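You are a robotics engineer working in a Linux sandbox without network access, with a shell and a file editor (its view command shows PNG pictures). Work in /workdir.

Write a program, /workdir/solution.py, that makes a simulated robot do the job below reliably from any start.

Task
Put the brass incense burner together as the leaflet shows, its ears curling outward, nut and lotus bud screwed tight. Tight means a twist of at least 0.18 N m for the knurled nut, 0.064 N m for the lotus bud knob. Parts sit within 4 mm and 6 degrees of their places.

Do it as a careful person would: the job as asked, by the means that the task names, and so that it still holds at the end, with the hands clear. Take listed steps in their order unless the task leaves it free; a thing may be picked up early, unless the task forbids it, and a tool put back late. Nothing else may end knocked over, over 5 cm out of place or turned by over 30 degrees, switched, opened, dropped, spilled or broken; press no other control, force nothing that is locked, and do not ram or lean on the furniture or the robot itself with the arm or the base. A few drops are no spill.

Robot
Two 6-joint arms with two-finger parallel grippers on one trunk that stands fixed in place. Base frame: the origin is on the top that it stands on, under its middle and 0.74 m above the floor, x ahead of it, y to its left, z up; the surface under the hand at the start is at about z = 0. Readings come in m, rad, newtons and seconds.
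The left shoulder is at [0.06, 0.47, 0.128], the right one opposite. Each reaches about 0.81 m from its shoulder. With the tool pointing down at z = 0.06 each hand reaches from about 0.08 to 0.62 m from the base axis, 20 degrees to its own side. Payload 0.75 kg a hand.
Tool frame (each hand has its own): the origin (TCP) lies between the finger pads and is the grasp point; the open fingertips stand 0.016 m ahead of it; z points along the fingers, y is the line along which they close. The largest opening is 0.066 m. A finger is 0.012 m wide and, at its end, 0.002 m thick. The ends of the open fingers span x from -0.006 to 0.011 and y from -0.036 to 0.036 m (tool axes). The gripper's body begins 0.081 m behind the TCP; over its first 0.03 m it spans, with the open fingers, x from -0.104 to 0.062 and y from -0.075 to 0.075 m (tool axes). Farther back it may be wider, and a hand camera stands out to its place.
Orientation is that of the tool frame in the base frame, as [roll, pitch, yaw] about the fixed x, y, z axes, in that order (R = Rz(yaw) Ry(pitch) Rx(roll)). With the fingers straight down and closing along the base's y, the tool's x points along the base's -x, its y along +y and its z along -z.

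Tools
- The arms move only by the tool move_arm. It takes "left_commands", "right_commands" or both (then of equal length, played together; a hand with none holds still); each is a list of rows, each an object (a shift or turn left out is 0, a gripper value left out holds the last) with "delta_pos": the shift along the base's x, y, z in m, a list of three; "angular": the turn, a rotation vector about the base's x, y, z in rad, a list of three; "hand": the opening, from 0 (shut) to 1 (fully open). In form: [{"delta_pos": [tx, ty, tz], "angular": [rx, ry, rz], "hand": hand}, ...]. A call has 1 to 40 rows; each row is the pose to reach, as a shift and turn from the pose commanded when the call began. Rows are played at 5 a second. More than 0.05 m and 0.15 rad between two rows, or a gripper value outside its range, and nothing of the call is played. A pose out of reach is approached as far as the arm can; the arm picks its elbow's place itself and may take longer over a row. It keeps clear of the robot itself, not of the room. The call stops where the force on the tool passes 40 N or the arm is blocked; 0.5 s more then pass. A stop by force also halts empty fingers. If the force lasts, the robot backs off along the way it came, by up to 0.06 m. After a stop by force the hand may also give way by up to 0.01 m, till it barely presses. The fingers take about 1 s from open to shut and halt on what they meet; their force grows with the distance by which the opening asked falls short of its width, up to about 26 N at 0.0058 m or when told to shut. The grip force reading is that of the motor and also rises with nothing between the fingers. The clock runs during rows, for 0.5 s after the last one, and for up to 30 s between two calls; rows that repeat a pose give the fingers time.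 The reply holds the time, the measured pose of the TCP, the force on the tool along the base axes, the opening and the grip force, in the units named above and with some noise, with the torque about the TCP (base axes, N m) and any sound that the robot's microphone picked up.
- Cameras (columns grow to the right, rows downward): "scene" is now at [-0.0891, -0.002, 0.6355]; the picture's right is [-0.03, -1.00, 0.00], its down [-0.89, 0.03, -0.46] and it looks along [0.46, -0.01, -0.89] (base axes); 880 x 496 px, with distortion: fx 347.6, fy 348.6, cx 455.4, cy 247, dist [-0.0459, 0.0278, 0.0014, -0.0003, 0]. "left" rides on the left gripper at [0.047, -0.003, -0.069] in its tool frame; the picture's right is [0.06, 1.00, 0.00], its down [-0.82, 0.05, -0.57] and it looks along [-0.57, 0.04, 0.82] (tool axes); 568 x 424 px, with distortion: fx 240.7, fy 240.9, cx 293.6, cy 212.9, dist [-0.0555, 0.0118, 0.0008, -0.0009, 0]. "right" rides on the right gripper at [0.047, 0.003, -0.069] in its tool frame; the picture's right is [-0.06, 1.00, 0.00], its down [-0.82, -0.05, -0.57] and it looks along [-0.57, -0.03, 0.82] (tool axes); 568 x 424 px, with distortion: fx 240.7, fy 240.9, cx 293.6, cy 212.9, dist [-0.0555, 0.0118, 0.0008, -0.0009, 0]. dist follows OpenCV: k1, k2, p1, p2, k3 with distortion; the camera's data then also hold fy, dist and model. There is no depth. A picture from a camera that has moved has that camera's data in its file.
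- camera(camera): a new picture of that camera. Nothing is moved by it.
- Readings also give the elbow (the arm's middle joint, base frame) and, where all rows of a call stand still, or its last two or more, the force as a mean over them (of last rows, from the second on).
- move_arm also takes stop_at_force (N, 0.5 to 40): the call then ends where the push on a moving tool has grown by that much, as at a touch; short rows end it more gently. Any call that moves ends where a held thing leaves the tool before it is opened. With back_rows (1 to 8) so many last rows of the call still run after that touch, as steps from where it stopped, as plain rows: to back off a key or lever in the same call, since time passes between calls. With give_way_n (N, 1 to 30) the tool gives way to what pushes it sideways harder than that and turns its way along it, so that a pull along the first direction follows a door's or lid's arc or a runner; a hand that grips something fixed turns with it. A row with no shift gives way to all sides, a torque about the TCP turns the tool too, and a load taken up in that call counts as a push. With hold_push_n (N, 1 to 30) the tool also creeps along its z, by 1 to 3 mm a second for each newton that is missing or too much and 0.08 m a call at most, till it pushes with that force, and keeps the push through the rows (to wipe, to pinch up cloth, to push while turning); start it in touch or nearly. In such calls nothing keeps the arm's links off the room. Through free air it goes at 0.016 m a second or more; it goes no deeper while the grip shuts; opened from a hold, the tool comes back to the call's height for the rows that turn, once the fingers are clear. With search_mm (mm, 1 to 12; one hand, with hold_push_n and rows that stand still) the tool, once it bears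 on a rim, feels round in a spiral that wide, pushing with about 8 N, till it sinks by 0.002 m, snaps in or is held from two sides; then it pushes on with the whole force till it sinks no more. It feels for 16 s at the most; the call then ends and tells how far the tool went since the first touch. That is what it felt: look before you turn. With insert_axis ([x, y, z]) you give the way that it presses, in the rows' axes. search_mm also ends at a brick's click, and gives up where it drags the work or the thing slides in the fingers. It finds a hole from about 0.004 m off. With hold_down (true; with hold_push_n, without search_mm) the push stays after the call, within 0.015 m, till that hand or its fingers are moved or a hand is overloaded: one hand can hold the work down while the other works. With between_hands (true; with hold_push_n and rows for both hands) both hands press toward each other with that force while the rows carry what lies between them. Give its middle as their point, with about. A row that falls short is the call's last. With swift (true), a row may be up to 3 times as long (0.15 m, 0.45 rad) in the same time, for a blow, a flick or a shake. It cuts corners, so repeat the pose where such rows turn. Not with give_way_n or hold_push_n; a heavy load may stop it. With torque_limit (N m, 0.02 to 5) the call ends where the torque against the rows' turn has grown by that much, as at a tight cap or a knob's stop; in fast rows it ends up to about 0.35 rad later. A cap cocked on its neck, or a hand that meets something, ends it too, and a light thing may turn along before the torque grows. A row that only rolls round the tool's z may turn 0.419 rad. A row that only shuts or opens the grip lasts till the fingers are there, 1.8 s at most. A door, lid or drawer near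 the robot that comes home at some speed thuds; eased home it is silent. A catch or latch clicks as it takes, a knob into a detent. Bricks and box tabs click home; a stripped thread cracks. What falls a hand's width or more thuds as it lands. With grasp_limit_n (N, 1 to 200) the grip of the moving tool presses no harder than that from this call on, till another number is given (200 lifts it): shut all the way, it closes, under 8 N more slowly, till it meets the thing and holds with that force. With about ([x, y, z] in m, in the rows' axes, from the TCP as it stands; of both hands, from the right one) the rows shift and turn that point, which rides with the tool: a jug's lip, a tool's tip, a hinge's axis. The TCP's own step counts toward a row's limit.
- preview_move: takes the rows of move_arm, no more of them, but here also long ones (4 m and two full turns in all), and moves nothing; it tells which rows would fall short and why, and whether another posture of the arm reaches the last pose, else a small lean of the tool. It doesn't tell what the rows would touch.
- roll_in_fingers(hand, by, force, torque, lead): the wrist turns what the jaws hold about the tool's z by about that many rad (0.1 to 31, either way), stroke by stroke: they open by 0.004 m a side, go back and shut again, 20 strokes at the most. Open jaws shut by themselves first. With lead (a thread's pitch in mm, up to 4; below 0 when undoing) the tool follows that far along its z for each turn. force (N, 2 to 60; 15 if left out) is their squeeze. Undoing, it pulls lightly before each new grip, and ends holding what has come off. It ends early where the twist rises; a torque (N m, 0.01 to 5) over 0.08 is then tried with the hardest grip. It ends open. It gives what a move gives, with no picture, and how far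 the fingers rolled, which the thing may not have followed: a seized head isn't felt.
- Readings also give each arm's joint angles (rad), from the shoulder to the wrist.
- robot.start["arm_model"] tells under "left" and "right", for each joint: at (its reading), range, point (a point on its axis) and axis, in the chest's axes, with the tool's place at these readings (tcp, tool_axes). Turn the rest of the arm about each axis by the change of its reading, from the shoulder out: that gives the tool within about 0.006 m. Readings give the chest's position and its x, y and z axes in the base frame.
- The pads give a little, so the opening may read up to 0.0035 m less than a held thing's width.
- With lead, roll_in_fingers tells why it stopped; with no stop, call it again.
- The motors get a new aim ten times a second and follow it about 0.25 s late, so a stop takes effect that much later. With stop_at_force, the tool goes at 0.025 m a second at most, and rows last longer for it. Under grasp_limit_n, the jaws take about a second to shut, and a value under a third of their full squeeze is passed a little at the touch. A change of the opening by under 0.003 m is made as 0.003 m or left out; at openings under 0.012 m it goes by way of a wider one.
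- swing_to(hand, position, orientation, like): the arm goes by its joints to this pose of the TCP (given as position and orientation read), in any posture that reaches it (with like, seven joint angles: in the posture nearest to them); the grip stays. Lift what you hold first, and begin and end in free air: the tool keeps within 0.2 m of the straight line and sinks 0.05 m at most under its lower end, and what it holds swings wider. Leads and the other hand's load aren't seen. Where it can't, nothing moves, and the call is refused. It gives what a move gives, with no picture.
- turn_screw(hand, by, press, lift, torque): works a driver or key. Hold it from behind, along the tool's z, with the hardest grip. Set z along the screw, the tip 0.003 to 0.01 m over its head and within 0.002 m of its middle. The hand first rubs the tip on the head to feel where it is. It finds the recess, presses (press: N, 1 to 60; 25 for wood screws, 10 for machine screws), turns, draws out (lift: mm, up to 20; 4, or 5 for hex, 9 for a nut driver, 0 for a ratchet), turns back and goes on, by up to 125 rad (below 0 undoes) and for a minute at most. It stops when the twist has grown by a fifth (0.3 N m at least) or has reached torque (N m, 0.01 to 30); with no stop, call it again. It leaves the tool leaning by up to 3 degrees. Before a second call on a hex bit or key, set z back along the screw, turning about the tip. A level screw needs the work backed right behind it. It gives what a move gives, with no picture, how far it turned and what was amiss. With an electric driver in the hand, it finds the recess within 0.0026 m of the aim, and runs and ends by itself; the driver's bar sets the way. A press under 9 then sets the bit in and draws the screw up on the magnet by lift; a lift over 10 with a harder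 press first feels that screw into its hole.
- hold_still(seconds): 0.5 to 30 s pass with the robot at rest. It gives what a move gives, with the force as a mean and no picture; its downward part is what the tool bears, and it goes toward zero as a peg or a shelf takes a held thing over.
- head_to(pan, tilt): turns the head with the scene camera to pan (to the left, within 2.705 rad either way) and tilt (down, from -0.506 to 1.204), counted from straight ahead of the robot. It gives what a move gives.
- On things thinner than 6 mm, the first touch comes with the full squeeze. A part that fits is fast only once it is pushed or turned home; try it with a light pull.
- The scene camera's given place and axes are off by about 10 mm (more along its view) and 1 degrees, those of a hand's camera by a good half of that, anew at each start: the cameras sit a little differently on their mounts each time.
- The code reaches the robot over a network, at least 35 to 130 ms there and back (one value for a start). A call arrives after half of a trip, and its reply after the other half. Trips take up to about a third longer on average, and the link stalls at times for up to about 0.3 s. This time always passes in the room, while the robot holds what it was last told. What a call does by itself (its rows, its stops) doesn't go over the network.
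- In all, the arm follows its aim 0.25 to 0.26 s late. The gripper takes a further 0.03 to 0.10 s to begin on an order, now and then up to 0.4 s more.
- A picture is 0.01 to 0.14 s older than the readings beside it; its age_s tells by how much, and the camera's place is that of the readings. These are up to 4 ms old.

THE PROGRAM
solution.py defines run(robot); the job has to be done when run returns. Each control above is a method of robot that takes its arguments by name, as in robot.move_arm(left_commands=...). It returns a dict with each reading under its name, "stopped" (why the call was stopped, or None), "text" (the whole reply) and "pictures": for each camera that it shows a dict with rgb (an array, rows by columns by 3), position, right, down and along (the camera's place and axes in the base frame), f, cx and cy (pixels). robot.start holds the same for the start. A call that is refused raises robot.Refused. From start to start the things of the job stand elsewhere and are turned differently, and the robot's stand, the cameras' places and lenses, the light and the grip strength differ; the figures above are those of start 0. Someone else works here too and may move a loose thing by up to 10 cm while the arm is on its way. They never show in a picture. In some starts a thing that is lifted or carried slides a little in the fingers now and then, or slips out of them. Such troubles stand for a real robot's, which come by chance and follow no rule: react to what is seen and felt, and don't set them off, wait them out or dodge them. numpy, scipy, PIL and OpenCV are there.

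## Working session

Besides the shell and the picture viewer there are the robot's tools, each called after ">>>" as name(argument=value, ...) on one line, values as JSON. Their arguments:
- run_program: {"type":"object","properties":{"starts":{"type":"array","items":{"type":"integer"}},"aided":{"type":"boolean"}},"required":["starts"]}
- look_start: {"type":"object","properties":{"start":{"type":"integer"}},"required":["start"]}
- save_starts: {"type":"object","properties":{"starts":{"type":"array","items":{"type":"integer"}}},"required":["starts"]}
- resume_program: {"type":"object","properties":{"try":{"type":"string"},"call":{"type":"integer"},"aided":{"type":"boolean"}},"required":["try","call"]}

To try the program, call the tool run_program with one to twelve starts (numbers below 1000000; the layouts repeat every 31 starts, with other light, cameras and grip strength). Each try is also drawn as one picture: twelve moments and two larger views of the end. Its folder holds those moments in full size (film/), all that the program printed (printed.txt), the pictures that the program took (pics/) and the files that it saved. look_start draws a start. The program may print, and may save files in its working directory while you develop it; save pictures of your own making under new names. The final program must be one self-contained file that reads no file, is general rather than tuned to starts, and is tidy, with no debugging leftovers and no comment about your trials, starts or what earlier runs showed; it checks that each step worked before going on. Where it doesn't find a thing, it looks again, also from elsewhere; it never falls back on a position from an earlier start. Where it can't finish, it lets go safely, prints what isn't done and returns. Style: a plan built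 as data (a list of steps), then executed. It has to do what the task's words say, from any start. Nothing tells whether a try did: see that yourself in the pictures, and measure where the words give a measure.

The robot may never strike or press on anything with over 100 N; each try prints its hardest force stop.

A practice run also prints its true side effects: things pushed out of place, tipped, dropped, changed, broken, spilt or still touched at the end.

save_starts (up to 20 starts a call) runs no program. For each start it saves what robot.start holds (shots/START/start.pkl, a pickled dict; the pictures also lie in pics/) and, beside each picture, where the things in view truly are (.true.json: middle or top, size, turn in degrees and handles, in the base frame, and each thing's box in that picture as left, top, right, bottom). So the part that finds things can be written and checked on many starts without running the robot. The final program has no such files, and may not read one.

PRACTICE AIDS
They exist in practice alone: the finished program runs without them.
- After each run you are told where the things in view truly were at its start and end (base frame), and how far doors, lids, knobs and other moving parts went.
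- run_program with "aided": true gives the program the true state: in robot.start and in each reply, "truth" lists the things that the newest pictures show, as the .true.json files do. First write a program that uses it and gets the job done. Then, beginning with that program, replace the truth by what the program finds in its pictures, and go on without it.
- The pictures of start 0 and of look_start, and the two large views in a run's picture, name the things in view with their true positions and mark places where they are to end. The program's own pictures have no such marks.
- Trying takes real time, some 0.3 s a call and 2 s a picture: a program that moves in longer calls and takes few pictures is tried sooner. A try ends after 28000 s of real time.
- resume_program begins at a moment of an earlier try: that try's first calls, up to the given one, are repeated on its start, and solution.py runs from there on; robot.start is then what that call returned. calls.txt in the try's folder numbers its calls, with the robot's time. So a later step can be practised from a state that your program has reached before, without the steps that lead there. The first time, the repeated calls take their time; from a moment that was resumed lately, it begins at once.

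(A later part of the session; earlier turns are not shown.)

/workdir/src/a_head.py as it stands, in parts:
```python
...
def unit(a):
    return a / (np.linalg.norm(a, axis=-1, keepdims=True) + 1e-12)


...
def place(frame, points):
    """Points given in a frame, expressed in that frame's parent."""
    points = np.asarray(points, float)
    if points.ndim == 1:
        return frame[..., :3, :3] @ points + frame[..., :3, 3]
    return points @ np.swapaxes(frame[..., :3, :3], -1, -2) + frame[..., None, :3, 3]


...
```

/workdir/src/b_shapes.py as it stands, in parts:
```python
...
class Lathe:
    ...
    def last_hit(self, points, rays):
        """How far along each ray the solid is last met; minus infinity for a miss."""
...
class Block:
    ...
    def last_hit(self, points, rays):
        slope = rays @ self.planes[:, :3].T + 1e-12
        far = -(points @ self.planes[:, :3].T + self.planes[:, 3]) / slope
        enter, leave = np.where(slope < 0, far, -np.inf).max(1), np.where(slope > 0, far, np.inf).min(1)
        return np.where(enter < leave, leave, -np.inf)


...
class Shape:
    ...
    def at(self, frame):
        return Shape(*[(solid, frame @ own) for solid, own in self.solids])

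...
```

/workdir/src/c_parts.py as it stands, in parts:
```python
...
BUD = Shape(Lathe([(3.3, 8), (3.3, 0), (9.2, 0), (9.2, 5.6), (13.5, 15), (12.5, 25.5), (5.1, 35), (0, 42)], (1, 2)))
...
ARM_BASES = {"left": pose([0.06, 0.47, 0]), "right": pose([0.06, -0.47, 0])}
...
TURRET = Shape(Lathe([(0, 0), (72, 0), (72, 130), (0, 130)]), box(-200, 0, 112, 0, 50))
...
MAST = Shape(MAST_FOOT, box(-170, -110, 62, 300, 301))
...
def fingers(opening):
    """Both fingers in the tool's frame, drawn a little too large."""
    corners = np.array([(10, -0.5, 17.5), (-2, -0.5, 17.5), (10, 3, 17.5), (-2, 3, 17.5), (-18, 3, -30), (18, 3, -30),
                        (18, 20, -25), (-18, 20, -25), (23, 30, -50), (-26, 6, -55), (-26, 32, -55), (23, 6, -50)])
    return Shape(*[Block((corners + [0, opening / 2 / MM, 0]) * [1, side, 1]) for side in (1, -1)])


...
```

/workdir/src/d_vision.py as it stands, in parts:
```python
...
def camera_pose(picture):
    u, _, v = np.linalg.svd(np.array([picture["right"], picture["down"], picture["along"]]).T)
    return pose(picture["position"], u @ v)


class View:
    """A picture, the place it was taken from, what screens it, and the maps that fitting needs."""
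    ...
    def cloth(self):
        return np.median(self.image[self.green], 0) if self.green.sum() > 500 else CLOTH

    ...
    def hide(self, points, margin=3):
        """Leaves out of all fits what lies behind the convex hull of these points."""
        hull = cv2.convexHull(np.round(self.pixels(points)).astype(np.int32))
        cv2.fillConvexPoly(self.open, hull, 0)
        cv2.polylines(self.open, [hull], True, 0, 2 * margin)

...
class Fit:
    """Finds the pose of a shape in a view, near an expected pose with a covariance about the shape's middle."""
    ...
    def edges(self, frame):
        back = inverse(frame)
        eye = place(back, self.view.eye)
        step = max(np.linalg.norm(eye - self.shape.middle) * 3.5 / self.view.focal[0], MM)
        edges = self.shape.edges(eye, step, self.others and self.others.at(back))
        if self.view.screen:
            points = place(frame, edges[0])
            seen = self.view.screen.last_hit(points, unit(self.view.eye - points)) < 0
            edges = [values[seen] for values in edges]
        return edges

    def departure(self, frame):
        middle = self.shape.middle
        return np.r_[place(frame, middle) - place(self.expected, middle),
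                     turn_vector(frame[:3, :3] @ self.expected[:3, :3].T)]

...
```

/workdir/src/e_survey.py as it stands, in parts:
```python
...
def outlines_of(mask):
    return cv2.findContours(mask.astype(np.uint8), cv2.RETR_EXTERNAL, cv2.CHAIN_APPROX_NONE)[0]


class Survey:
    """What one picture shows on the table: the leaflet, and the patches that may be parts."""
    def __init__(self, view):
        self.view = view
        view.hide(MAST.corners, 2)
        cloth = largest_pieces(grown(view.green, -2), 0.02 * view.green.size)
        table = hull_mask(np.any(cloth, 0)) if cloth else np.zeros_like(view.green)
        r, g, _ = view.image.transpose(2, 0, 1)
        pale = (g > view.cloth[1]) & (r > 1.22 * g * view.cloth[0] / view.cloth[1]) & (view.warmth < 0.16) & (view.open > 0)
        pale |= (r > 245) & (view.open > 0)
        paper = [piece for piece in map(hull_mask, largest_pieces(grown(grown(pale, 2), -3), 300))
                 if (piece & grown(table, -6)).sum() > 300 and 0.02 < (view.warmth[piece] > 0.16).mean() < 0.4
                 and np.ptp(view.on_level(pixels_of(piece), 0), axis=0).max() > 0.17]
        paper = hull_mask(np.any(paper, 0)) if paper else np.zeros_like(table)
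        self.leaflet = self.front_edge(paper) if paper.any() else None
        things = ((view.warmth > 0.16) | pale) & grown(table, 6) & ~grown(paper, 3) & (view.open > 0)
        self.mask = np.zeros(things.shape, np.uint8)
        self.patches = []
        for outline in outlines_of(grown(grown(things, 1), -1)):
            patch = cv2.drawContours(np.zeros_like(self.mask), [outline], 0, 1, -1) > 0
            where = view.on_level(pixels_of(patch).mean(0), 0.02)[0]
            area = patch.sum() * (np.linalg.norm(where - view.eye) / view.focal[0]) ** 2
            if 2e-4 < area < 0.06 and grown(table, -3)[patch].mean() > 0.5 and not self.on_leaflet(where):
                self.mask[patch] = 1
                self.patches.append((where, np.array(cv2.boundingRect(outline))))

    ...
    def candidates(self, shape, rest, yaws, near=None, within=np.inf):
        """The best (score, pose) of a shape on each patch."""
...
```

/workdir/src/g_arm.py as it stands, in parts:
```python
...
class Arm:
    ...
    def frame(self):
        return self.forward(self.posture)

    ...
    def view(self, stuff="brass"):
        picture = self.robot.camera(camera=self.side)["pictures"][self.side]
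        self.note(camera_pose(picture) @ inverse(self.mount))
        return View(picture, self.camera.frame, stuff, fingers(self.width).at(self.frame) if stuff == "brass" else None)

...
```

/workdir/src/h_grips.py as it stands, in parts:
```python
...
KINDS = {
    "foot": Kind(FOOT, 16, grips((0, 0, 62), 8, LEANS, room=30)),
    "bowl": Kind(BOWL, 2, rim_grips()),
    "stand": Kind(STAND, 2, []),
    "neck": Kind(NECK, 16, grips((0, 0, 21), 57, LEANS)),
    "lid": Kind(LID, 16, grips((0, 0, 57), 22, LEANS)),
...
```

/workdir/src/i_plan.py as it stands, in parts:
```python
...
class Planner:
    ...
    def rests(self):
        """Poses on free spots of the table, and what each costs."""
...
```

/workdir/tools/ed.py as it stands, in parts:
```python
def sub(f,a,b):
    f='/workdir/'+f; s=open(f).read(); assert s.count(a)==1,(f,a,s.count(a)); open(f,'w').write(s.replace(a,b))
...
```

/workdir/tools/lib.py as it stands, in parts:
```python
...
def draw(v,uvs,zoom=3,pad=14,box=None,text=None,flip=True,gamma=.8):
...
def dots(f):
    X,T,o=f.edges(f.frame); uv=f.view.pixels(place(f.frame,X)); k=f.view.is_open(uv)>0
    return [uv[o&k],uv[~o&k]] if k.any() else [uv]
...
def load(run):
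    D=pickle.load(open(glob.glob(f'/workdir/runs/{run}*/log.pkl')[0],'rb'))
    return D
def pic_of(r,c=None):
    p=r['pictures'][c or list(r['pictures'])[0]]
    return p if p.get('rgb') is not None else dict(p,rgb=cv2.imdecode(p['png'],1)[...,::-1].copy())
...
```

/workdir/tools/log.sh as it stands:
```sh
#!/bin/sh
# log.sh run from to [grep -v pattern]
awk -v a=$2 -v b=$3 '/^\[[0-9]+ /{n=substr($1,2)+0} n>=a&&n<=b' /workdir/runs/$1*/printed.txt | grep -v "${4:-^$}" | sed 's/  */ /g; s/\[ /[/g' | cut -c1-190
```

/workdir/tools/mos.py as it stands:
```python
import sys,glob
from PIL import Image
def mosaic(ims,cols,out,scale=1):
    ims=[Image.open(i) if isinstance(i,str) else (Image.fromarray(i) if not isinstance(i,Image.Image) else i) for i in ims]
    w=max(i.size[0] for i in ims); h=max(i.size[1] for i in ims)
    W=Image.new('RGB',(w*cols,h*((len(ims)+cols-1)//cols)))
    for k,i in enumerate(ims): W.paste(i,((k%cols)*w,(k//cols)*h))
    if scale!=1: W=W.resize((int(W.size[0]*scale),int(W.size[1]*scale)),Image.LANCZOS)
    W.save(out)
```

View /tmp/o.png

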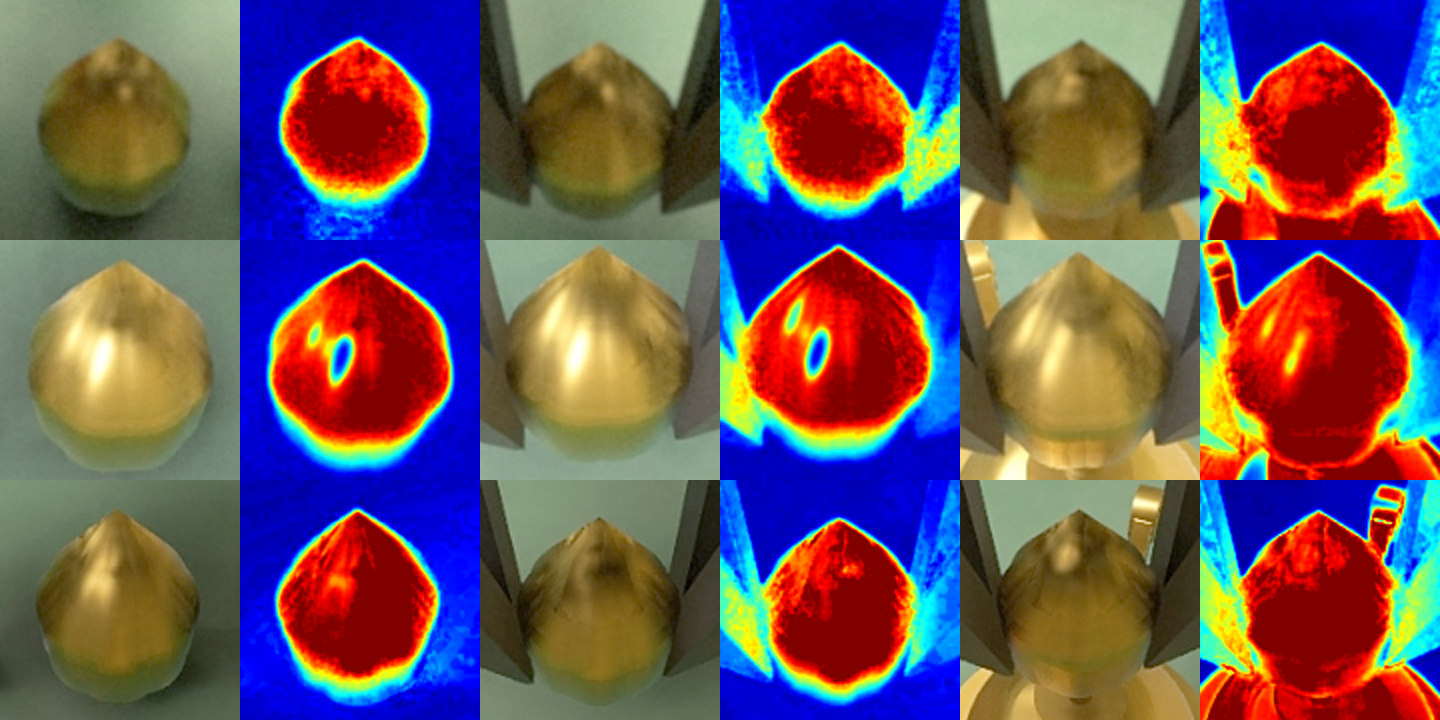

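```bash
cd /workdir; tools/log.sh 020_start3 9 42 "found True" ; echo; tools/log.sh 020_start4 459 609 "fit r\|err \[" | cut -c1-170
```

```text
[9 9s] == mark set_out foot
[9 9s] == mark clear_away nut
[12 17s] inspected nut err [1.5 -0.1 0.3] tilt 90 yaw -64 -65.0
[12 17s] TAKE nut right pitch 0 cost 8.1 relay
[15 35s] fit r nut q 0.54 n 128 s 2 [7.5 -14.3 -2.6] [-1.6 0. -1.9]
[15 35s] nut err [1.7 -2.1 0.3] tilt 90
[18 37s] fit r nut q 0.45 n 190 s 11 [-0.3 2. -2.1] [2.7 2. -0.4]
[18 37s] nut err [2. -1.9 0.3] tilt 90
[20 39s] fit r nut q 0.42 n 213 s 6 [-0.3 1. -0.6] [2.3 1.5 0.3]
[20 39s] nut err [2.2 -2.1 0.3] tilt 90
[22 40s] fit r nut q 0.27 n 276 s 14 [-1.3 1.5 2.6] [1. 0.3 0.1]
[22 40s] nut err [1.8 -1.5 0.3] tilt 90
[24 43s] gripped width 25.2 off [-1. 0. -2.3]
[26 45s] fit r nut q 0.33 n 240 s 9 [1.2 -0.1 -2.7] [4. 1.3 0.3]
[26 45s] nut err [3.2 -0.9 -2. ] tilt 91
[26 45s] SET DOWN nut [13.8 -263.8 13.3]
[28 57s] fit r nut q 0.34 n 241 s 1 [0.1 0.2 -0.4] [1.3 1. -0.6]
[28 57s] nut err [9.6 -2.9 -2.5] tilt 93
[35 65s] !! move_arm stopped in row 4 (right hand): the force on the tool passed its limit at 51 N (the readings are from after the stop); the commanded pose is now the measured one []
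[36 66s] TROUBLE the right arm was stopped: stopped in row 4 (right hand): the force on the tool passed its limit at 51 N (the readings are from after the stop); the commanded pose is now th
[36 66s] BACK OUT
[42 73s] SET DOWN nut [13.8 -263.8 13.3]

[459 709s] lower from 16.4 to -1.0: at 4.2 side [0.4 1.3] F [0.2 6.3 18.4]
[461 714s] twist {'hold_push_n': 3, 'torque_limit': 0.0656} True roll 2.688 cmd 2.700 z 203.7 F [-2.5 -3.2 9.5] Tz -0.05 w 22.4
[463 716s] == mark screw bud
[464 720s] twist {} True roll -2.690 cmd -2.700 z 204.5 F [-0.8 3.4 -0.2] Tz -0.00 w 37.6
[468 724s] regrip h 67.5 in hand [-0.7 -0.2 24.2] w 25.6 {'bud': (0.209, -39.0), 'lid': (0.157, -122.0), 'foot': (0.04, 47.0)}
[470 730s] twist {'hold_push_n': 3, 'torque_limit': 0.0656} True roll 2.685 cmd 2.700 z 209.4 F [-0.9 -5.1 -0.2] Tz -0.06 w 25.2
[473 736s] twist {} True roll -2.688 cmd -2.700 z 210.2 F [-1.9 -6.9 -5.8] Tz 0.02 w 38.4
[475 738s] regrip h 66.4 in hand [-0.3 0.5 22.6] w 25.6 {'bud': (0.208, 21.0), 'lid': (0.157, -125.0), 'foot': (0.04, 47.0)}
[477 744s] twist {'hold_push_n': 3, 'torque_limit': 0.0656} True roll 2.687 cmd 2.700 z 208.3 F [0.3 1.7 4.4] Tz -0.02 w 25.6
[480 750s] twist {} True roll -2.690 cmd -2.700 z 209.9 F [-1.1 -3. -1.7] Tz 0.02 w 38.4
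[482 752s] regrip h 65.4 in hand [-1.4 0.2 23. ] w 25.6 {'bud': (0.207, 73.0), 'lid': (0.157, -153.0), 'foot': (0.04, 47.0)}
[484 759s] twist {'hold_push_n': 3, 'torque_limit': 0.0656} True roll 2.697 cmd 2.700 z 207.3 F [0. 0.8 3.1] Tz -0.02 w 25.2
[487 764s] twist {} True roll -2.688 cmd -2.700 z 208.5 F [-0.7 1.6 -0.2] Tz -0.03 w 38.4
[489 767s] regrip h 64.7 in hand [-1.1 0.9 22.9] w 25.2 {'bud': (0.206, 121.0), 'lid': (0.157, -154.0), 'foot': (0.04, 47.0)}
[491 774s] twist {'hold_push_n': 3, 'torque_limit': 0.0656} True roll 2.687 cmd 2.700 z 205.6 F [0. 1.5 4.4] Tz -0.04 w 25.2
[494 780s] twist {} True roll -2.688 cmd -2.700 z 205.9 F [0.2 0.9 -1.1] Tz -0.02 w 38.0
[496 782s] regrip h 63.9 in hand [-1.3 0.6 21.4] w 25.6 {'bud': (0.206, 173.0), 'lid': (0.157, -154.0), 'foot': (0.04, 47.0)}
[498 789s] !! move_arm stopped in row 13 (right hand): the torque grew by the amount asked; the commanded pose is now the measured one []
[499 790s] twist {'hold_push_n': 3, 'torque_limit': 0.0656} False roll 1.721 cmd 1.726 z 196.4 F [0.1 0.3 2.5] Tz 0.04 w 22.4
[501 792s] == mark tighten bud
[502 794s] twist {} True roll -0.486 cmd -0.500 z 197.8 F [-0.5 -3.9 -3.7] Tz 0.04 w 37.6
[506 798s] regrip h 62.8 in hand [0.5 0. 26.1] w 24.8 {'bud': (0.205, -100.0), 'lid': (0.156, -159.0), 'foot': (0.04, 47.0)}
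[508 807s] twist {'hold_push_n': 9, 'torque_limit': 0.14600000000000002} True roll 0.292 cmd 0.300 z 208.7 F [1.3 6.1 22.1] Tz -0.05 w 24.8
[511 811s] twist {} True roll -0.493 cmd -0.500 z 210.5 F [1. 0.9 0.8] Tz 0.04 w 38.0
[515 814s] regrip h 62.1 in hand [0.5 -0.1 23.8] w 25.2 {'bud': (0.204, -142.0), 'lid': (0.156, -159.0), 'foot': (0.04, 47.0)}
[517 824s] twist {'hold_push_n': 9, 'torque_limit': 0.14600000000000002} True roll 0.293 cmd 0.300 z 206.6 F [0.1 0.7 16.3] Tz -0.09 w 25.2
[520 827s] twist {} True roll -0.486 cmd -0.500 z 208.8 F [-1.6 -8.2 -5. ] Tz -0.02 w 38.4
[524 831s] regrip h 61.6 in hand [-0.1 -0.3 24.2] w 24.8 {'bud': (0.204, 172.0), 'lid': (0.156, -158.0), 'foot': (0.04, 47.0)}
[526 841s] twist {'hold_push_n': 9, 'torque_limit': 0.13140000000000002} True roll 0.298 cmd 0.300 z 207.0 F [-0.6 -4.2 11.5] Tz -0.12 w 24.8
[529 844s] twist {} True roll -0.489 cmd -0.500 z 207.7 F [1.2 5.1 2.3] Tz 0.01 w 38.0
[531 846s] regrip h 61.3 in hand [0.7 -0.3 24.2] w 25.2 {'bud': (0.204, 128.0), 'lid': (0.156, -157.0), 'foot': (0.04, 47.0)}
[533 856s] twist {'hold_push_n': 9, 'torque_limit': 0.11680000000000001} True roll 0.298 cmd 0.300 z 205.8 F [-2.3 -6.5 6. ] Tz -0.09 w 25.2
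[536 859s] twist {} True roll -0.487 cmd -0.500 z 206.5 F [0.4 2.5 0. ] Tz 0.04 w 38.4
[538 861s] regrip h 61.3 in hand [1.7 -0.2 23.4] w 25.2 {'bud': (0.204, 82.0), 'lid': (0.157, -157.0), 'foot': (0.04, 47.0)}
[540 873s] twist {'hold_push_n': 9, 'torque_limit': 0.10220000000000001} True roll 0.296 cmd 0.300 z 204.5 F [-0.1 2.8 24.8] Tz -0.01 w 24.8
[543 876s] twist {} True roll -0.490 cmd -0.500 z 205.2 F [-1.5 0.3 -1.7] Tz -0.02 w 38.0
[547 880s] regrip h 61.2 in hand [0.1 0.5 24.1] w 25.2 {'bud': (0.204, 39.0), 'lid': (0.157, -157.0), 'foot': (0.04, 47.0)}
[549 890s] twist {'hold_push_n': 9, 'torque_limit': 0.10220000000000001} True roll 0.291 cmd 0.300 z 205.7 F [-3.6 -6.9 4.4] Tz -0.07 w 25.2
[551 893s] TROUBLE the bud does not get tight ['run', 'steps', 'perform', 'screw', 'tighten']
[551 893s] BACK OUT
[567 909s] twist {} True roll -1.194 cmd -1.200 z 206.6 F [1. 6.6 0.1] Tz 0.05 w 38.4
[569 911s] regrip h 61.6 in hand [-0.3 -1.2 24.6] w 25.6 {'bud': (0.204, -7.0), 'lid': (0.156, -157.0), 'foot': (0.04, 47.0)}
[571 916s] twist {'hold_push_n': 3, 'torque_limit': 0.0656} True roll 2.686 cmd 2.700 z 206.5 F [-0.1 -0.5 0.9] Tz -0.04 w 25.6
[574 920s] twist {} True roll -1.187 cmd -1.200 z 207.1 F [-0.6 0.2 -0.4] Tz 0.02 w 37.6
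[576 923s] regrip h 60.9 in hand [0.6 -0.5 23.3] w 25.2 {'bud': (0.203, 131.0), 'lid': (0.157, -162.0), 'foot': (0.04, 47.0)}
[578 930s] twist {'hold_push_n': 3, 'torque_limit': 0.0656} True roll 2.691 cmd 2.700 z 194.9 F [-1. -0.8 0.2] Tz -0.06 w 22.0
[581 934s] twist {} True roll -1.187 cmd -1.200 z 196.4 F [0.2 1.9 -0.1] Tz 0.00 w 38.0
[585 938s] regrip h 60.6 in hand [-0.2 -0.4 25.3] w 25.6 {'bud': (0.203, -94.0), 'lid': (0.157, 24.0), 'foot': (0.04, 47.0)}
[587 942s] !! move_arm stopped in row 4 (right hand): the torque grew by the amount asked; the commanded pose is now the measured one []
[588 942s] twist {'hold_push_n': 3, 'torque_limit': 0.0656} False roll -0.137 cmd -0.134 z 203.9 F [-0.5 -2.9 -1.1] Tz 0.04 w 25.2
[590 944s] == mark tighten bud
[591 945s] twist {} True roll -0.488 cmd -0.500 z 206.2 F [-0.2 -0.4 -0.1] Tz 0.00 w 38.4
[595 949s] regrip h 60.5 in hand [-0.1 -0.5 23.4] w 25.2 {'bud': (0.203, -143.0), 'lid': (0.156, -25.0), 'foot': (0.04, 47.0)}
[597 964s] !! move_arm stopped in row 32 (right hand): the torque grew by the amount asked; the commanded pose is now the measured one []
[598 965s] twist {'hold_push_n': 9, 'torque_limit': 0.14600000000000002} False roll 0.270 cmd 0.269 z 204.7 F [-1. -3.7 -0.1] Tz 0.06 w 25.2
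[601 968s] twist {} True roll -0.485 cmd -0.500 z 205.3 F [0. 1.8 -1.3] Tz -0.00 w 38.4
[603 970s] regrip h 60.5 in hand [0.6 -0.5 22.5] w 24.8 {'bud': (0.203, 175.0), 'lid': (0.157, -66.0), 'foot': (0.04, 47.0)}
[605 975s] !! move_arm stopped in row 4 (right hand): the torque grew by the amount asked; the commanded pose is now the measured one []
[606 976s] twist {'hold_push_n': 9, 'torque_limit': 0.14600000000000002} False roll -0.448 cmd -0.448 z 203.3 F [-1.2 -3.5 1. ] Tz 0.06 w 24.8
[609 979s] ALL DONE



 
[609 979s] BACK OUT



 
```

```bash
cd /workdir/tools; cat > /tmp/sv.py <<'E'
import sys; sys.path.insert(0,'/workdir/tools')
from lib import *
D=load(sys.argv[1]); c=int(sys.argv[2]); p=pic_of(D['log'][c][2]); 
S=[s for n,s in D['states'].values() if s['scene'] is not None][0]
v=View(p,camera_pose(p)@S['scene']); s=Survey(v); im=p['rgb'].copy()
for o in outlines_of(s.mask): cv2.drawContours(im,[o],0,(255,0,255),1)
cv2.imwrite('/tmp/o.png',cv2.resize(im,None,fx=1.6,fy=1.6)[...,::-1])
print([(w[:2].round(2).tolist(),b[2:].tolist()) for w,b in s.patches]); print([(o['name'],o['centre']) for o in D['log'][c][2].get('truth',[])])
for r in KINDS['bud'].rests[:1]: print([(round(a,2),f[:2,3].round(2).tolist()) for a,f in s.candidates(BUD,r,np.arange(16)*np.pi/8)])
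E
OMP_NUM_THREADS=1 python /tmp/sv.py 020_start2 9
```

```text
[([0.04, 0.54], [48, 21]), ([0.03, 0.34], [24, 18]), ([0.03, 0.14], [57, 54]), ([0.06, -0.27], [37, 36]), ([0.17, 0.36], [31, 27]), ([0.13, -0.12], [75, 54]), ([0.2, 0.1], [59, 54]), ([0.31, 0.31], [24, 22]), ([0.3, -0.04], [13, 13]), ([0.28, -0.28], [62, 42])]
[('burner foot', [0.213, 0.104, 0.04]), ('burner stem', [0.315, 0.308, 0.018]), ('burner bowl', [0.131, -0.112, 0.028]), ('burner ear', [0.294, -0.246, 0.05]), ('burner ear', [0.274, -0.322, 0.05]), ('burner neck', [0.039, 0.148, 0.014]), ('copper ash cup', [0.172, 0.353, 0.018]), ('burner lid', [0.059, -0.269, 0.037]), ('knurled nut', [0.032, 0.343, 0.013]), ('lotus bud knob', [0.303, -0.045, 0.013]), ('ear stand', [0.284, -0.284, 0.014])]
[(0.76, [0.05, 0.57]), (0.82, [0.02, 0.36]), (0.68, [-0.01, 0.15]), (0.72, [0.04, -0.24]), (0.73, [0.18, 0.33]), (0.72, [0.14, -0.2]), (0.65, [0.23, 0.05]), (0.75, [0.32, 0.29]), (0.77, [0.29, -0.03]), (0.7, [0.27, -0.22])]
```

View /tmp/o.png

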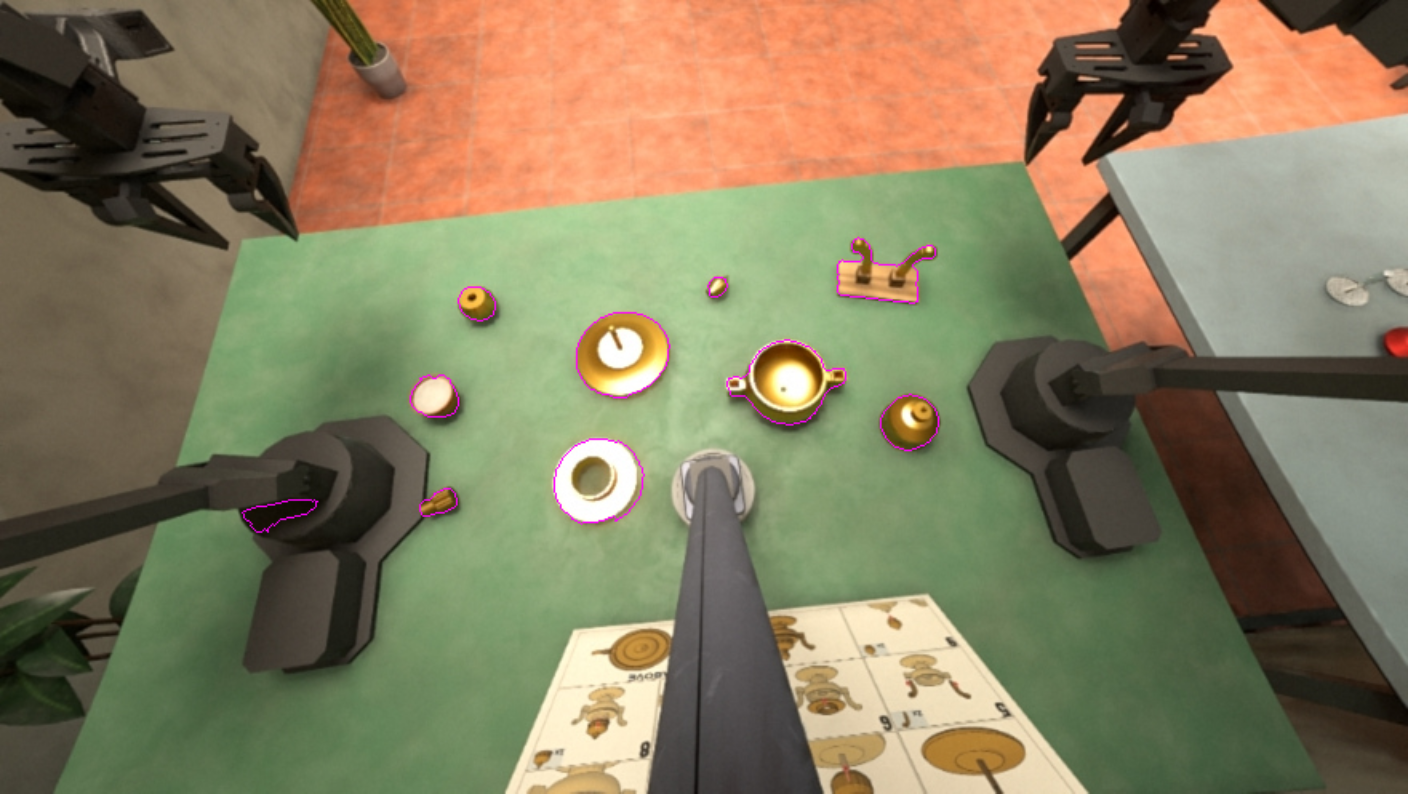

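```bash
cd /workdir/tools; cat > /tmp/q6.py <<'E'
import sys; sys.path.insert(0,'/workdir/tools')
from lib import *
np.set_printoptions(precision=1,suppress=True,linewidth=200)
D=load(sys.argv[1]); h=sys.argv[2]
for c in range(int(sys.argv[3]),int(sys.argv[4])+1):
    n,k,r=D['log'][c]
    if h+'_position' not in r or n=='camera': continue
    rows=k.get(h+'_commands',[])
    print(c,n,len(rows),np.array(rows[-1]['delta_pos'])*1e3 if rows else '',{a:b for a,b in k.items() if 'commands' not in a and n=='move_arm'},'p',np.array(r[h+'_position'])*1e3,'F',np.array(r[h+'_wrist_force']),'w %.1f'%(r[h+'_gripper_width']*1e3),'q',np.round(np.delete(r[h+'_joint angles'],2),2).tolist(),(r['stopped'] or '')[:30])
E
python /tmp/q6.py 020_start3 right 26 48; grep -E "twist|regrip" ../runs/020_start1/printed.txt | head -24 | sed 's/  */ /g' | cut -c1-150
```

```text
27 move_arm 27 [-185.  -269.3  -18.6] {} p [  -3.  -251.3   57.9] F [0.2 0.3 5.1] w 25.2 q [1.87, -0.19, 2.4, -0.02, 1.02, -0.44] 
29 move_arm 3 [  1.6   2.6 -21.4] {} p [  -1.2 -246.9   35.7] F [-2.1  1.2  4.8] w 25.2 q [1.85, -0.12, 2.41, -0.02, 0.94, -0.46] 
30 move_arm 4 [-1.7 -0.9 -6.2] {} p [  -2.3 -247.3   27.7] F [0.9 0.9 5.1] w 25.2 q [1.86, -0.09, 2.42, -0.02, 0.91, -0.45] 
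31 move_arm 2 [ 0.4  0.1 -4. ] {} p [  -2.8 -246.9   23.2] F [0.5 0.9 4.4] w 25.2 q [1.86, -0.08, 2.42, -0.02, 0.89, -0.45] 
32 move_arm 2 [-1.   3.3  3.8] {} p [  -3.3 -245.9   22. ] F [-2.6  9.2 -1.7] w 25.2 q [1.86, -0.08, 2.43, -0.02, 0.88, -0.45] 
33 move_arm 3 [  1.   -3.3 -11.7] {} p [  -3.  -246.1   17.3] F [ 1.6 -0.6 11.2] w 24.4 q [1.86, -0.06, 2.43, -0.03, 0.86, -0.44] 
34 move_arm 3 [ 0.4  0.1 -4. ] {} p [  -3.  -245.7   16.5] F [ 1.4 -1.  28.6] w 24.1 q [1.86, -0.06, 2.43, -0.03, 0.86, -0.44] 
35 move_arm 4 [-0.1 -0.  -4. ] {} p [  -3.1 -245.8   16.6] F [-0.5 -1.1  1.7] w 24.1 q [1.86, -0.06, 2.44, -0.03, 0.85, -0.44] stopped in row 4 (right hand):
36 swing_to 0  {} p [  -3.2 -245.8   16.6] F [ 1.6 -3.2  1.3] w 24.1 q [1.86, -0.06, 2.44, -0.02, 0.85, -0.44] 
37 move_arm 0  {} p [  -3.3 -245.4   16.7] F [ 0.4 -3.1  0.3] w 24.1 q [1.86, -0.06, 2.43, -0.02, 0.85, -0.44] 
38 move_arm 0  {} p [  -3.4 -245.2   16.8] F [-0.8 -3.4  0.2] w 24.1 q [1.86, -0.06, 2.43, -0.02, 0.85, -0.44] 
39 swing_to 0  {} p [  -3.5 -244.9   16.9] F [ 0.7 -2.5  0.9] w 24.1 q [1.86, -0.06, 2.43, -0.02, 0.85, -0.44] 
40 move_arm 2 [-0.1  0.   0. ] {} p [  -3.5 -244.8   16.9] F [ 1.4 -2.  -0.6] w 24.1 q [1.86, -0.06, 2.43, -0.02, 0.85, -0.44] 
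41 move_arm 9 [-0.6  1.6 75.5] {} p [  -3.4 -243.8   85.5] F [ 0.5  1.4 -8. ] w 24.1 q [1.86, -0.23, 2.32, -0.02, 1.13, -0.45] 
42 swing_to 0  {} p [  -3.4 -243.6   85.6] F [-0.1 -4.  -2.1] w 24.1 q [1.86, -0.23, 2.32, -0.02, 1.13, -0.45] 
43 move_arm 3 [  2.6  -6.4 -35.7] {} p [  -1.2 -247.1   53.1] F [-1.   1.5  5. ] w 24.1 q [1.86, -0.16, 2.38, -0.02, 1.01, -0.46] 
45 move_arm 2 [ -1.8  -0.5 -18.2] {} p [  -1.8 -248.2   35.6] F [0.8 1.5 4.6] w 24.1 q [1.86, -0.12, 2.41, -0.02, 0.94, -0.45] 
46 move_arm 4 [-0.2  0.2 -6.9] {} p [  -3.8 -247.6   28.9] F [-1.3  1.9  3.9] w 24.1 q [1.86, -0.1, 2.42, -0.02, 0.91, -0.46] 
47 move_arm 3 [ 1.4  0.4 -4. ] {} p [  -2.3 -246.6   24.2] F [-0.9  1.5  5. ] w 24.1 q [1.86, -0.08, 2.42, -0.02, 0.9, -0.46] 
48 move_arm 3 [-0.9 -0.2 -4. ] {} p [  -3.8 -246.8   20.2] F [0.1 1.5 4.9] w 24.1 q [1.86, -0.07, 2.43, -0.02, 0.87, -0.45] 
[163 248s] twist {'hold_push_n': 3, 'torque_limit': 0.11199999999999999} True roll 2.681 cmd 2.700 z 102.5 F [ 2.7 -4.3 14. ] Tz -0.07 w 24.8
[166 253s] twist {} True roll -2.686 cmd -2.700 z 103.9 F [ 2. -3.8 0. ] Tz 0.03 w 37.8
[172 259s] regrip h 70.4 in hand [-0.5 -0. 36.5] w 25.7 {'nut': (0.09, -145.0), 'bowl': (0.088, -8.0), 'foot': (0.04, 95.0)}
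[174 264s] twist {'hold_push_n': 3, 'torque_limit': 0.11199999999999999} True roll 2.692 cmd 2.700 z 105.0 F [ 0.9 -1.4 6.6] Tz -0.02 w 25.1
[177 270s] twist {} True roll -2.688 cmd -2.700 z 106.0 F [ 0. 1.4 -1.4] Tz -0.00 w 38.1
[181 274s] regrip h 69.1 in hand [-0.1 0.5 32.7] w 25.7 {'nut': (0.089, -85.0), 'bowl': (0.088, -8.0), 'foot': (0.04, 95.0)}
[183 279s] twist {'hold_push_n': 3, 'torque_limit': 0.11199999999999999} True roll 2.697 cmd 2.700 z 100.5 F [0.6 0.5 9.9] Tz -0.02 w 25.7
[186 285s] twist {} True roll -2.686 cmd -2.700 z 101.2 F [ 0.4 1.6 -2.2] Tz -0.04 w 37.8
[188 287s] regrip h 68.0 in hand [-0.5 0.5 32.6] w 25.7 {'nut': (0.088, -32.0), 'bowl': (0.088, -8.0), 'foot': (0.04, 95.0)}
[190 293s] twist {'hold_push_n': 3, 'torque_limit': 0.11199999999999999} True roll 2.684 cmd 2.700 z 99.2 F [-0.3 2.1 8.8] Tz -0.07 w 25.7
[193 298s] twist {} True roll -2.688 cmd -2.700 z 100.1 F [-1.8 3.9 -2.3] Tz -0.04 w 37.8
[195 301s] regrip h 66.9 in hand [-0.6 0.6 33.1] w 25.4 {'nut': (0.087, 19.0), 'bowl': (0.088, -8.0), 'foot': (0.04, 95.0)}
[197 306s] twist {'hold_push_n': 3, 'torque_limit': 0.11199999999999999} True roll 2.687 cmd 2.700 z 98.4 F [ 0.4 -1.9 9.5] Tz -0.04 w 25.4
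[200 311s] twist {} True roll -2.692 cmd -2.700 z 99.3 F [-1.4 3.1 -3.5] Tz 0.04 w 38.4
[202 314s] regrip h 65.7 in hand [-0.7 0.3 33.7] w 25.7 {'nut': (0.086, 68.0), 'bowl': (0.088, -8.0), 'foot': (0.04, 95.0)}
[204 320s] twist {'hold_push_n': 3, 'torque_limit': 0.11199999999999999} True roll 2.693 cmd 2.700 z 97.7 F [0.1 0.2 5.9] Tz -0.07 w 25.1
[207 326s] twist {} True roll -2.685 cmd -2.700 z 98.5 F [-1.2 2.9 -2.8] Tz 0.04 w 38.1
[209 328s] regrip h 64.6 in hand [-1.1 0.2 33.5] w 25.7 {'nut': (0.085, 126.0), 'bowl': (0.088, -8.0), 'foot': (0.04, 95.0)}
[211 333s] twist {'hold_push_n': 3, 'torque_limit': 0.11199999999999999} True roll 2.681 cmd 2.700 z 96.6 F [-2.8 6.9 3.7] Tz -0.11 w 25.4
[214 339s] twist {} True roll -2.692 cmd -2.700 z 97.2 F [ 0.8 -0.3 -1.3] Tz 0.01 w 38.1
[216 341s] regrip h 63.5 in hand [ 0.5 0.4 33.3] w 25.7 {'nut': (0.084, -174.0), 'bowl': (0.088, -8.0), 'foot': (0.04, 95.0)}
[219 346s] twist {'hold_push_n': 3, 'torque_limit': 0.11199999999999999} False roll 0.747 cmd 0.759 z 95.4 F [ 0.9 0.6 -0.2] Tz 0.13 w 25.4
[222 350s] twist {} True roll -0.495 cmd -0.500 z 96.2 F [ 2.2 -2.6 0.6] Tz -0.00 w 38.4
[226 354s] regrip h 62.4 in hand [-0.1 0.2 36. ] w 25.4 {'nut': (0.083, 2.0), 'bowl': (0.088, -8.0), 'foot': (0.04, 95.0)}
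```

```bash
cd /workdir/tools; cat ed.py | head -20; python - <<'E'
from ed import *
# survey: no dark pixels, no turrets
sub(S,"""        view.hide(MAST.corners, 2)
""","""        for fixture in (MAST, *[TURRET.at(base) for base in ARM_BASES.values()]):
            view.hide(fixture.corners, 2)
""")
sub(S,"things = ((view.warmth > 0.16) | pale) &","things = ((view.warmth > 0.16) & (r > 0.3 * view.cloth[0]) | pale) &")
# the bud mirrors the cloth
sub(V,"""        if self.view.screen:
            points = place(frame, edges[0])
            seen = self.view.screen.last_hit(points, unit(self.view.eye - points)) < 0
            edges = [values[seen] for values in edges]
        return edges
""","""        points = place(frame, edges[0])
        rays = unit(self.view.eye - points)
        seen = self.view.screen.last_hit(points, rays) < 0 if self.view.screen else np.ones(len(points), bool)
        if self.shape is BUD:
            # Its round underside mirrors the cloth and shows no outline.
            seen &= ~edges[2] | (unit(np.cross(edges[1] @ frame[:3, :3].T, rays))[:, 2] > -0.3)
        return [values[seen] for values in edges]
""")
E
cat > /tmp/refit.py <<'E'
import sys; sys.path.insert(0,'/workdir/tools')
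from lib import *
np.set_printoptions(precision=1,suppress=True,linewidth=200)
name=sys.argv[1]; ims=[]
for run in sys.argv[2:]:
    D=load(run)
    for N in [n for n in D['notes'] if n['name']==name]:
        c=N['call']; v=View(pic_of(D['log'][c][2]),N['cam'],screen=fingers(N['width']).at(N['tool']))
        oth=[KINDS[k.split()[-1]].shape.at(f) for k,f in N['world'].items() if k!=name and np.linalg.norm((f-N['expected'])[:2,3])<.13]
        f=Fit(v,KINDS[name].shape,N['expected'],N['prior'],sum(oth[1:],oth[0]) if oth else None).run()
        R=N['cam'][:3,:3]; s=unit(place(N['expected'],f.shape.middle)-v.eye); R=np.array([R[:,0],np.cross(s,R[:,0]),s])
        print(run,c,'held' if N['held'] else '    ','up %.1f'%N['expected'][2,2],'old q%.2f'%N['q'],R@f.departure(N['frame'])[:3]*1e3,'new q%.2f n%d'%(f.quality,f.count),R@f.departure(f.frame)[:3]*1e3,np.degrees(f.departure(f.frame)[3:5]))
        ims.append(draw(v,dots(f),zoom=200,pad=15,text='%d q%.2f'%(c,f.quality)))
ims=[np.pad(i,((0,205-i.shape[0]),(0,205-i.shape[1]),(0,0))) for i in ims][:28]
while len(ims)%7: ims.append(0*ims[0])
cv2.imwrite('/tmp/o.png',np.vstack([np.hstack(ims[i:i+7]) for i in range(0,len(ims),7)])[...,::-1])
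E
OMP_NUM_THREADS=1 python /tmp/refit.py bud 020_start1 020_start3 | head -50
```

```text
def sub(f,a,b):
    f='/workdir/'+f; s=open(f).read(); assert s.count(a)==1,(f,a,s.count(a)); open(f,'w').write(s.replace(a,b))
def cut(f,a,b,new):
    f='/workdir/'+f; s=open(f).read(); assert s.count(a)==1,(f,a,s.count(a)); i=s.index(a); j=s.index(b,i+1) if b else len(s); open(f,'w').write(s[:i]+new+s[j:])
A,B,C,V,S,F,G,H,P,J,K,L=['src/'+n+'.py' for n in 'a_head b_shapes c_parts d_vision e_survey f_belief g_arm h_grips i_plan j_world k_work l_main'.split()]; DEV='tools/devrig.py'
020_start1 42      up -0.0 old q0.37 [-1.6 -4.4 -3. ] new q0.34 n56 [-1.6 -4.5 -3.4] [-0.1 -0.4]
020_start1 44      up 0.0 old q0.35 [-0.2 -0.  -0.2] new q0.36 n71 [-0.2 -0.  -0. ] [0.3 0.2]
020_start1 46      up 0.0 old q0.31 [-0.   0.4 -0.1] new q0.31 n83 [-0.   0.4  0. ] [0.7 0.4]
020_start1 49      up 0.0 old q0.28 [-0.9 -0.9  1.9] new q0.29 n97 [-0.5 -0.5  0.6] [1.  0.6]
020_start1 52 held up 0.0 old q0.36 [-0.1  0.7 -0.2] new q0.36 n84 [-0.1  0.7 -0.4] [2.8 1.1]
020_start1 55 held up 1.0 old q0.29 [ 0.2  0.9 -2.3] new q0.26 n55 [-0.   0.6 -1.3] [ 0.3 -1.1]
020_start1 65      up 1.0 old q0.28 [ 0.9  1.5 -1.7] new q0.20 n49 [ 2.3 -0.1  7.7] [-0.3  0.4]
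020_start1 408      up 1.0 old q0.36 [ 0.8  0.5 -0.5] new q0.32 n39 [0.5 2.6 0.2] [ 0.5 -0.4]
020_start1 410      up 1.0 old q0.33 [ 0.1 -0.1 -0.2] new q0.32 n44 [-0.2  2.6 -0.3] [ 0.8 -0.3]
020_start1 412      up 1.0 old q0.26 [0.  0.  1.9] new q0.29 n56 [-0.2  1.9  0.3] [0.3 0.4]
020_start1 414      up 1.0 old q0.31 [-0.4  0.8  3. ] new q0.19 n68 [-0.7  2.6  1.6] [-0.5  0.7]
020_start1 417 held up 1.0 old q0.38 [-0.4  1.4  8.3] new q0.24 n55 [-0.4  2.2  3.7] [-2.8 -3. ]
020_start1 419 held up 1.0 old q0.43 [ 0.1 -0.3 -1.1] new q0.25 n58 [ 0.1 -0.1 -4.7] [-1.6 -1.5]
020_start1 422 held up 1.0 old q0.40 [ 0.1 -0.  -0. ] new q0.32 n67 [ 0.2  0.5 -3.3] [ 0.5 -1.1]
020_start1 425 held up 1.0 old q0.38 [ 0.1 -0.2 -1. ] new q0.34 n63 [ 0.5 -5.   2.8] [ 2.9 -3. ]
020_start1 434      up 1.0 old q0.26 [ 4.3 -6.3  6.5] new q0.24 n58 [-2.7 -4.   2.1] [1.6 1.7]
020_start3 455      up 0.0 old q0.36 [0.2 2.5 2.7] new q0.34 n58 [0.4 2.7 1.6] [ 0.1 -1.2]
020_start3 458      up 0.0 old q0.28 [0.2 0.5 0.5] new q0.27 n39 [ 0.3  1.5 -1.3] [0.1 0.3]
020_start3 460      up 0.0 old q0.31 [-0.7  0.8  4. ] new q0.28 n47 [ 0.   1.8 -2.4] [-0.4  0.2]
020_start3 475      up 0.0 old q0.40 [-0.3 -3.6 -0.6] new q0.35 n54 [-0.3 -3.8 -1.4] [0.2 0.1]
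020_start3 477      up 0.0 old q0.38 [-0.2 -0.5 -0.5] new q0.29 n65 [-0.2 -0.6 -1.3] [0.1 0.4]
020_start3 479      up 0.0 old q0.31 [ 0.2 -0.1  0.3] new q0.23 n78 [ 0.8 -1.   1.7] [-0.2  0.6]
020_start3 481      up 0.0 old q0.31 [ 0.6 -0.6  1.9] new q0.24 n85 [ 0.7 -0.7  2.2] [-0.2  0.7]
020_start3 484 held up -0.0 old q0.30 [ 0.4 -0.1  0. ] new q0.22 n77 [ 0.3 -0.9 -1.8] [-1.2  8.9]
020_start3 486 held up 1.0 old q0.30 [-0.1  0.6 -1.9] new q0.33 n64 [0.2 0.  0.2] [ 0.5 -0.7]
020_start3 496      up 1.0 old q0.33 [-0.1  2.8 -1.9] new q0.26 n59 [0.3 2.2 1.3] [ 1.  -1.7]
020_start3 499      up 1.0 old q0.38 [-1.2 -0.2  1.6] new q0.48 n45 [-1.   0.4 -2.3] [ 0.3 -0.8]
020_start3 501      up 1.0 old q0.33 [0.  0.2 1. ] new q0.33 n51 [-0.2  1.4 -3.1] [ 0.1 -0. ]
020_start3 503      up 1.0 old q0.33 [-0.   0.1 -0.2] new q0.32 n55 [-0.2  1.4 -2.5] [0.3 0.5]
020_start3 505      up 1.0 old q0.35 [-0.2  1.1 -0.4] new q0.24 n75 [-0.1  2.1 -1.7] [0.3 1.4]
020_start3 508 held up 1.0 old q0.37 [ 0.1 -1.3 -4.4] new q0.18 n66 [ 1.6  3.6 -1.3] [1. 2.]
020_start3 510 held up 1.0 old q0.44 [ 0.1  0.2 -0.3] new q0.23 n76 [-0.6  5.3 -2. ] [ 0.5 -2. ]
020_start3 513 held up 1.0 old q0.44 [ 0.   0.1 -0.4] new q0.27 n76 [-0.2  2.8  3.7] [-1.  -2.7]
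020_start3 516 held up 1.0 old q0.45 [0.  0.4 1.1] new q0.27 n84 [-0.   4.6  1. ] [ 1.8 -2. ]
020_start3 521 held up 1.0 old q0.46 [0.  0.3 1.1] new q0.34 n74 [-0.   3.8  4.4] [ 2.2 -3. ]
020_start3 529      up 1.0 old q0.55 [-0.2 -0.7 -0.5] new q0.45 n67 [-0.  -1.  -0.7] [-0.9  3.6]
020_start3 541      up 1.0 old q0.56 [-0.4 -0.1  0.4] new q0.47 n68 [-0.  -0.5 -1. ] [-0.8 -0.5]
020_start3 548      up 1.0 old q0.56 [-0.3  0.1  0.1] new q0.45 n69 [ 0.1 -0.4 -1.1] [1.  0.6]
020_start3 555      up 1.0 old q0.57 [-0.  -0.  -0.2] new q0.34 n66 [ 0.2 -0.8 -0.8] [-1.6  2.9]
020_start3 565      up 1.0 old q0.54 [ 0.1  0.2 -0.4] new q0.39 n64 [ 0.1 -0.5 -1.2] [-2.3  2.5]
020_start3 572      up 1.0 old q0.52 [ 0.  -0.  -0.7] new q0.48 n63 [-0.1 -0.2 -1.6] [-1.1  2.4]
020_start3 579      up 1.0 old q0.55 [-0.2 -0.1 -0.9] new q0.43 n65 [-0.2 -0.5 -1.1] [1.1 2.8]
020_start3 587      up 1.0 old q0.42 [-0.1 -0.4 -1.6] new q0.42 n86 [ 0.  -0.6 -1.6] [4.9 1.2]
020_start3 597      up 1.0 old q0.42 [-0.  -0.3 -0.8] new q0.42 n99 [-0.1 -0.5 -0.3] [-3.  -1.2]
```

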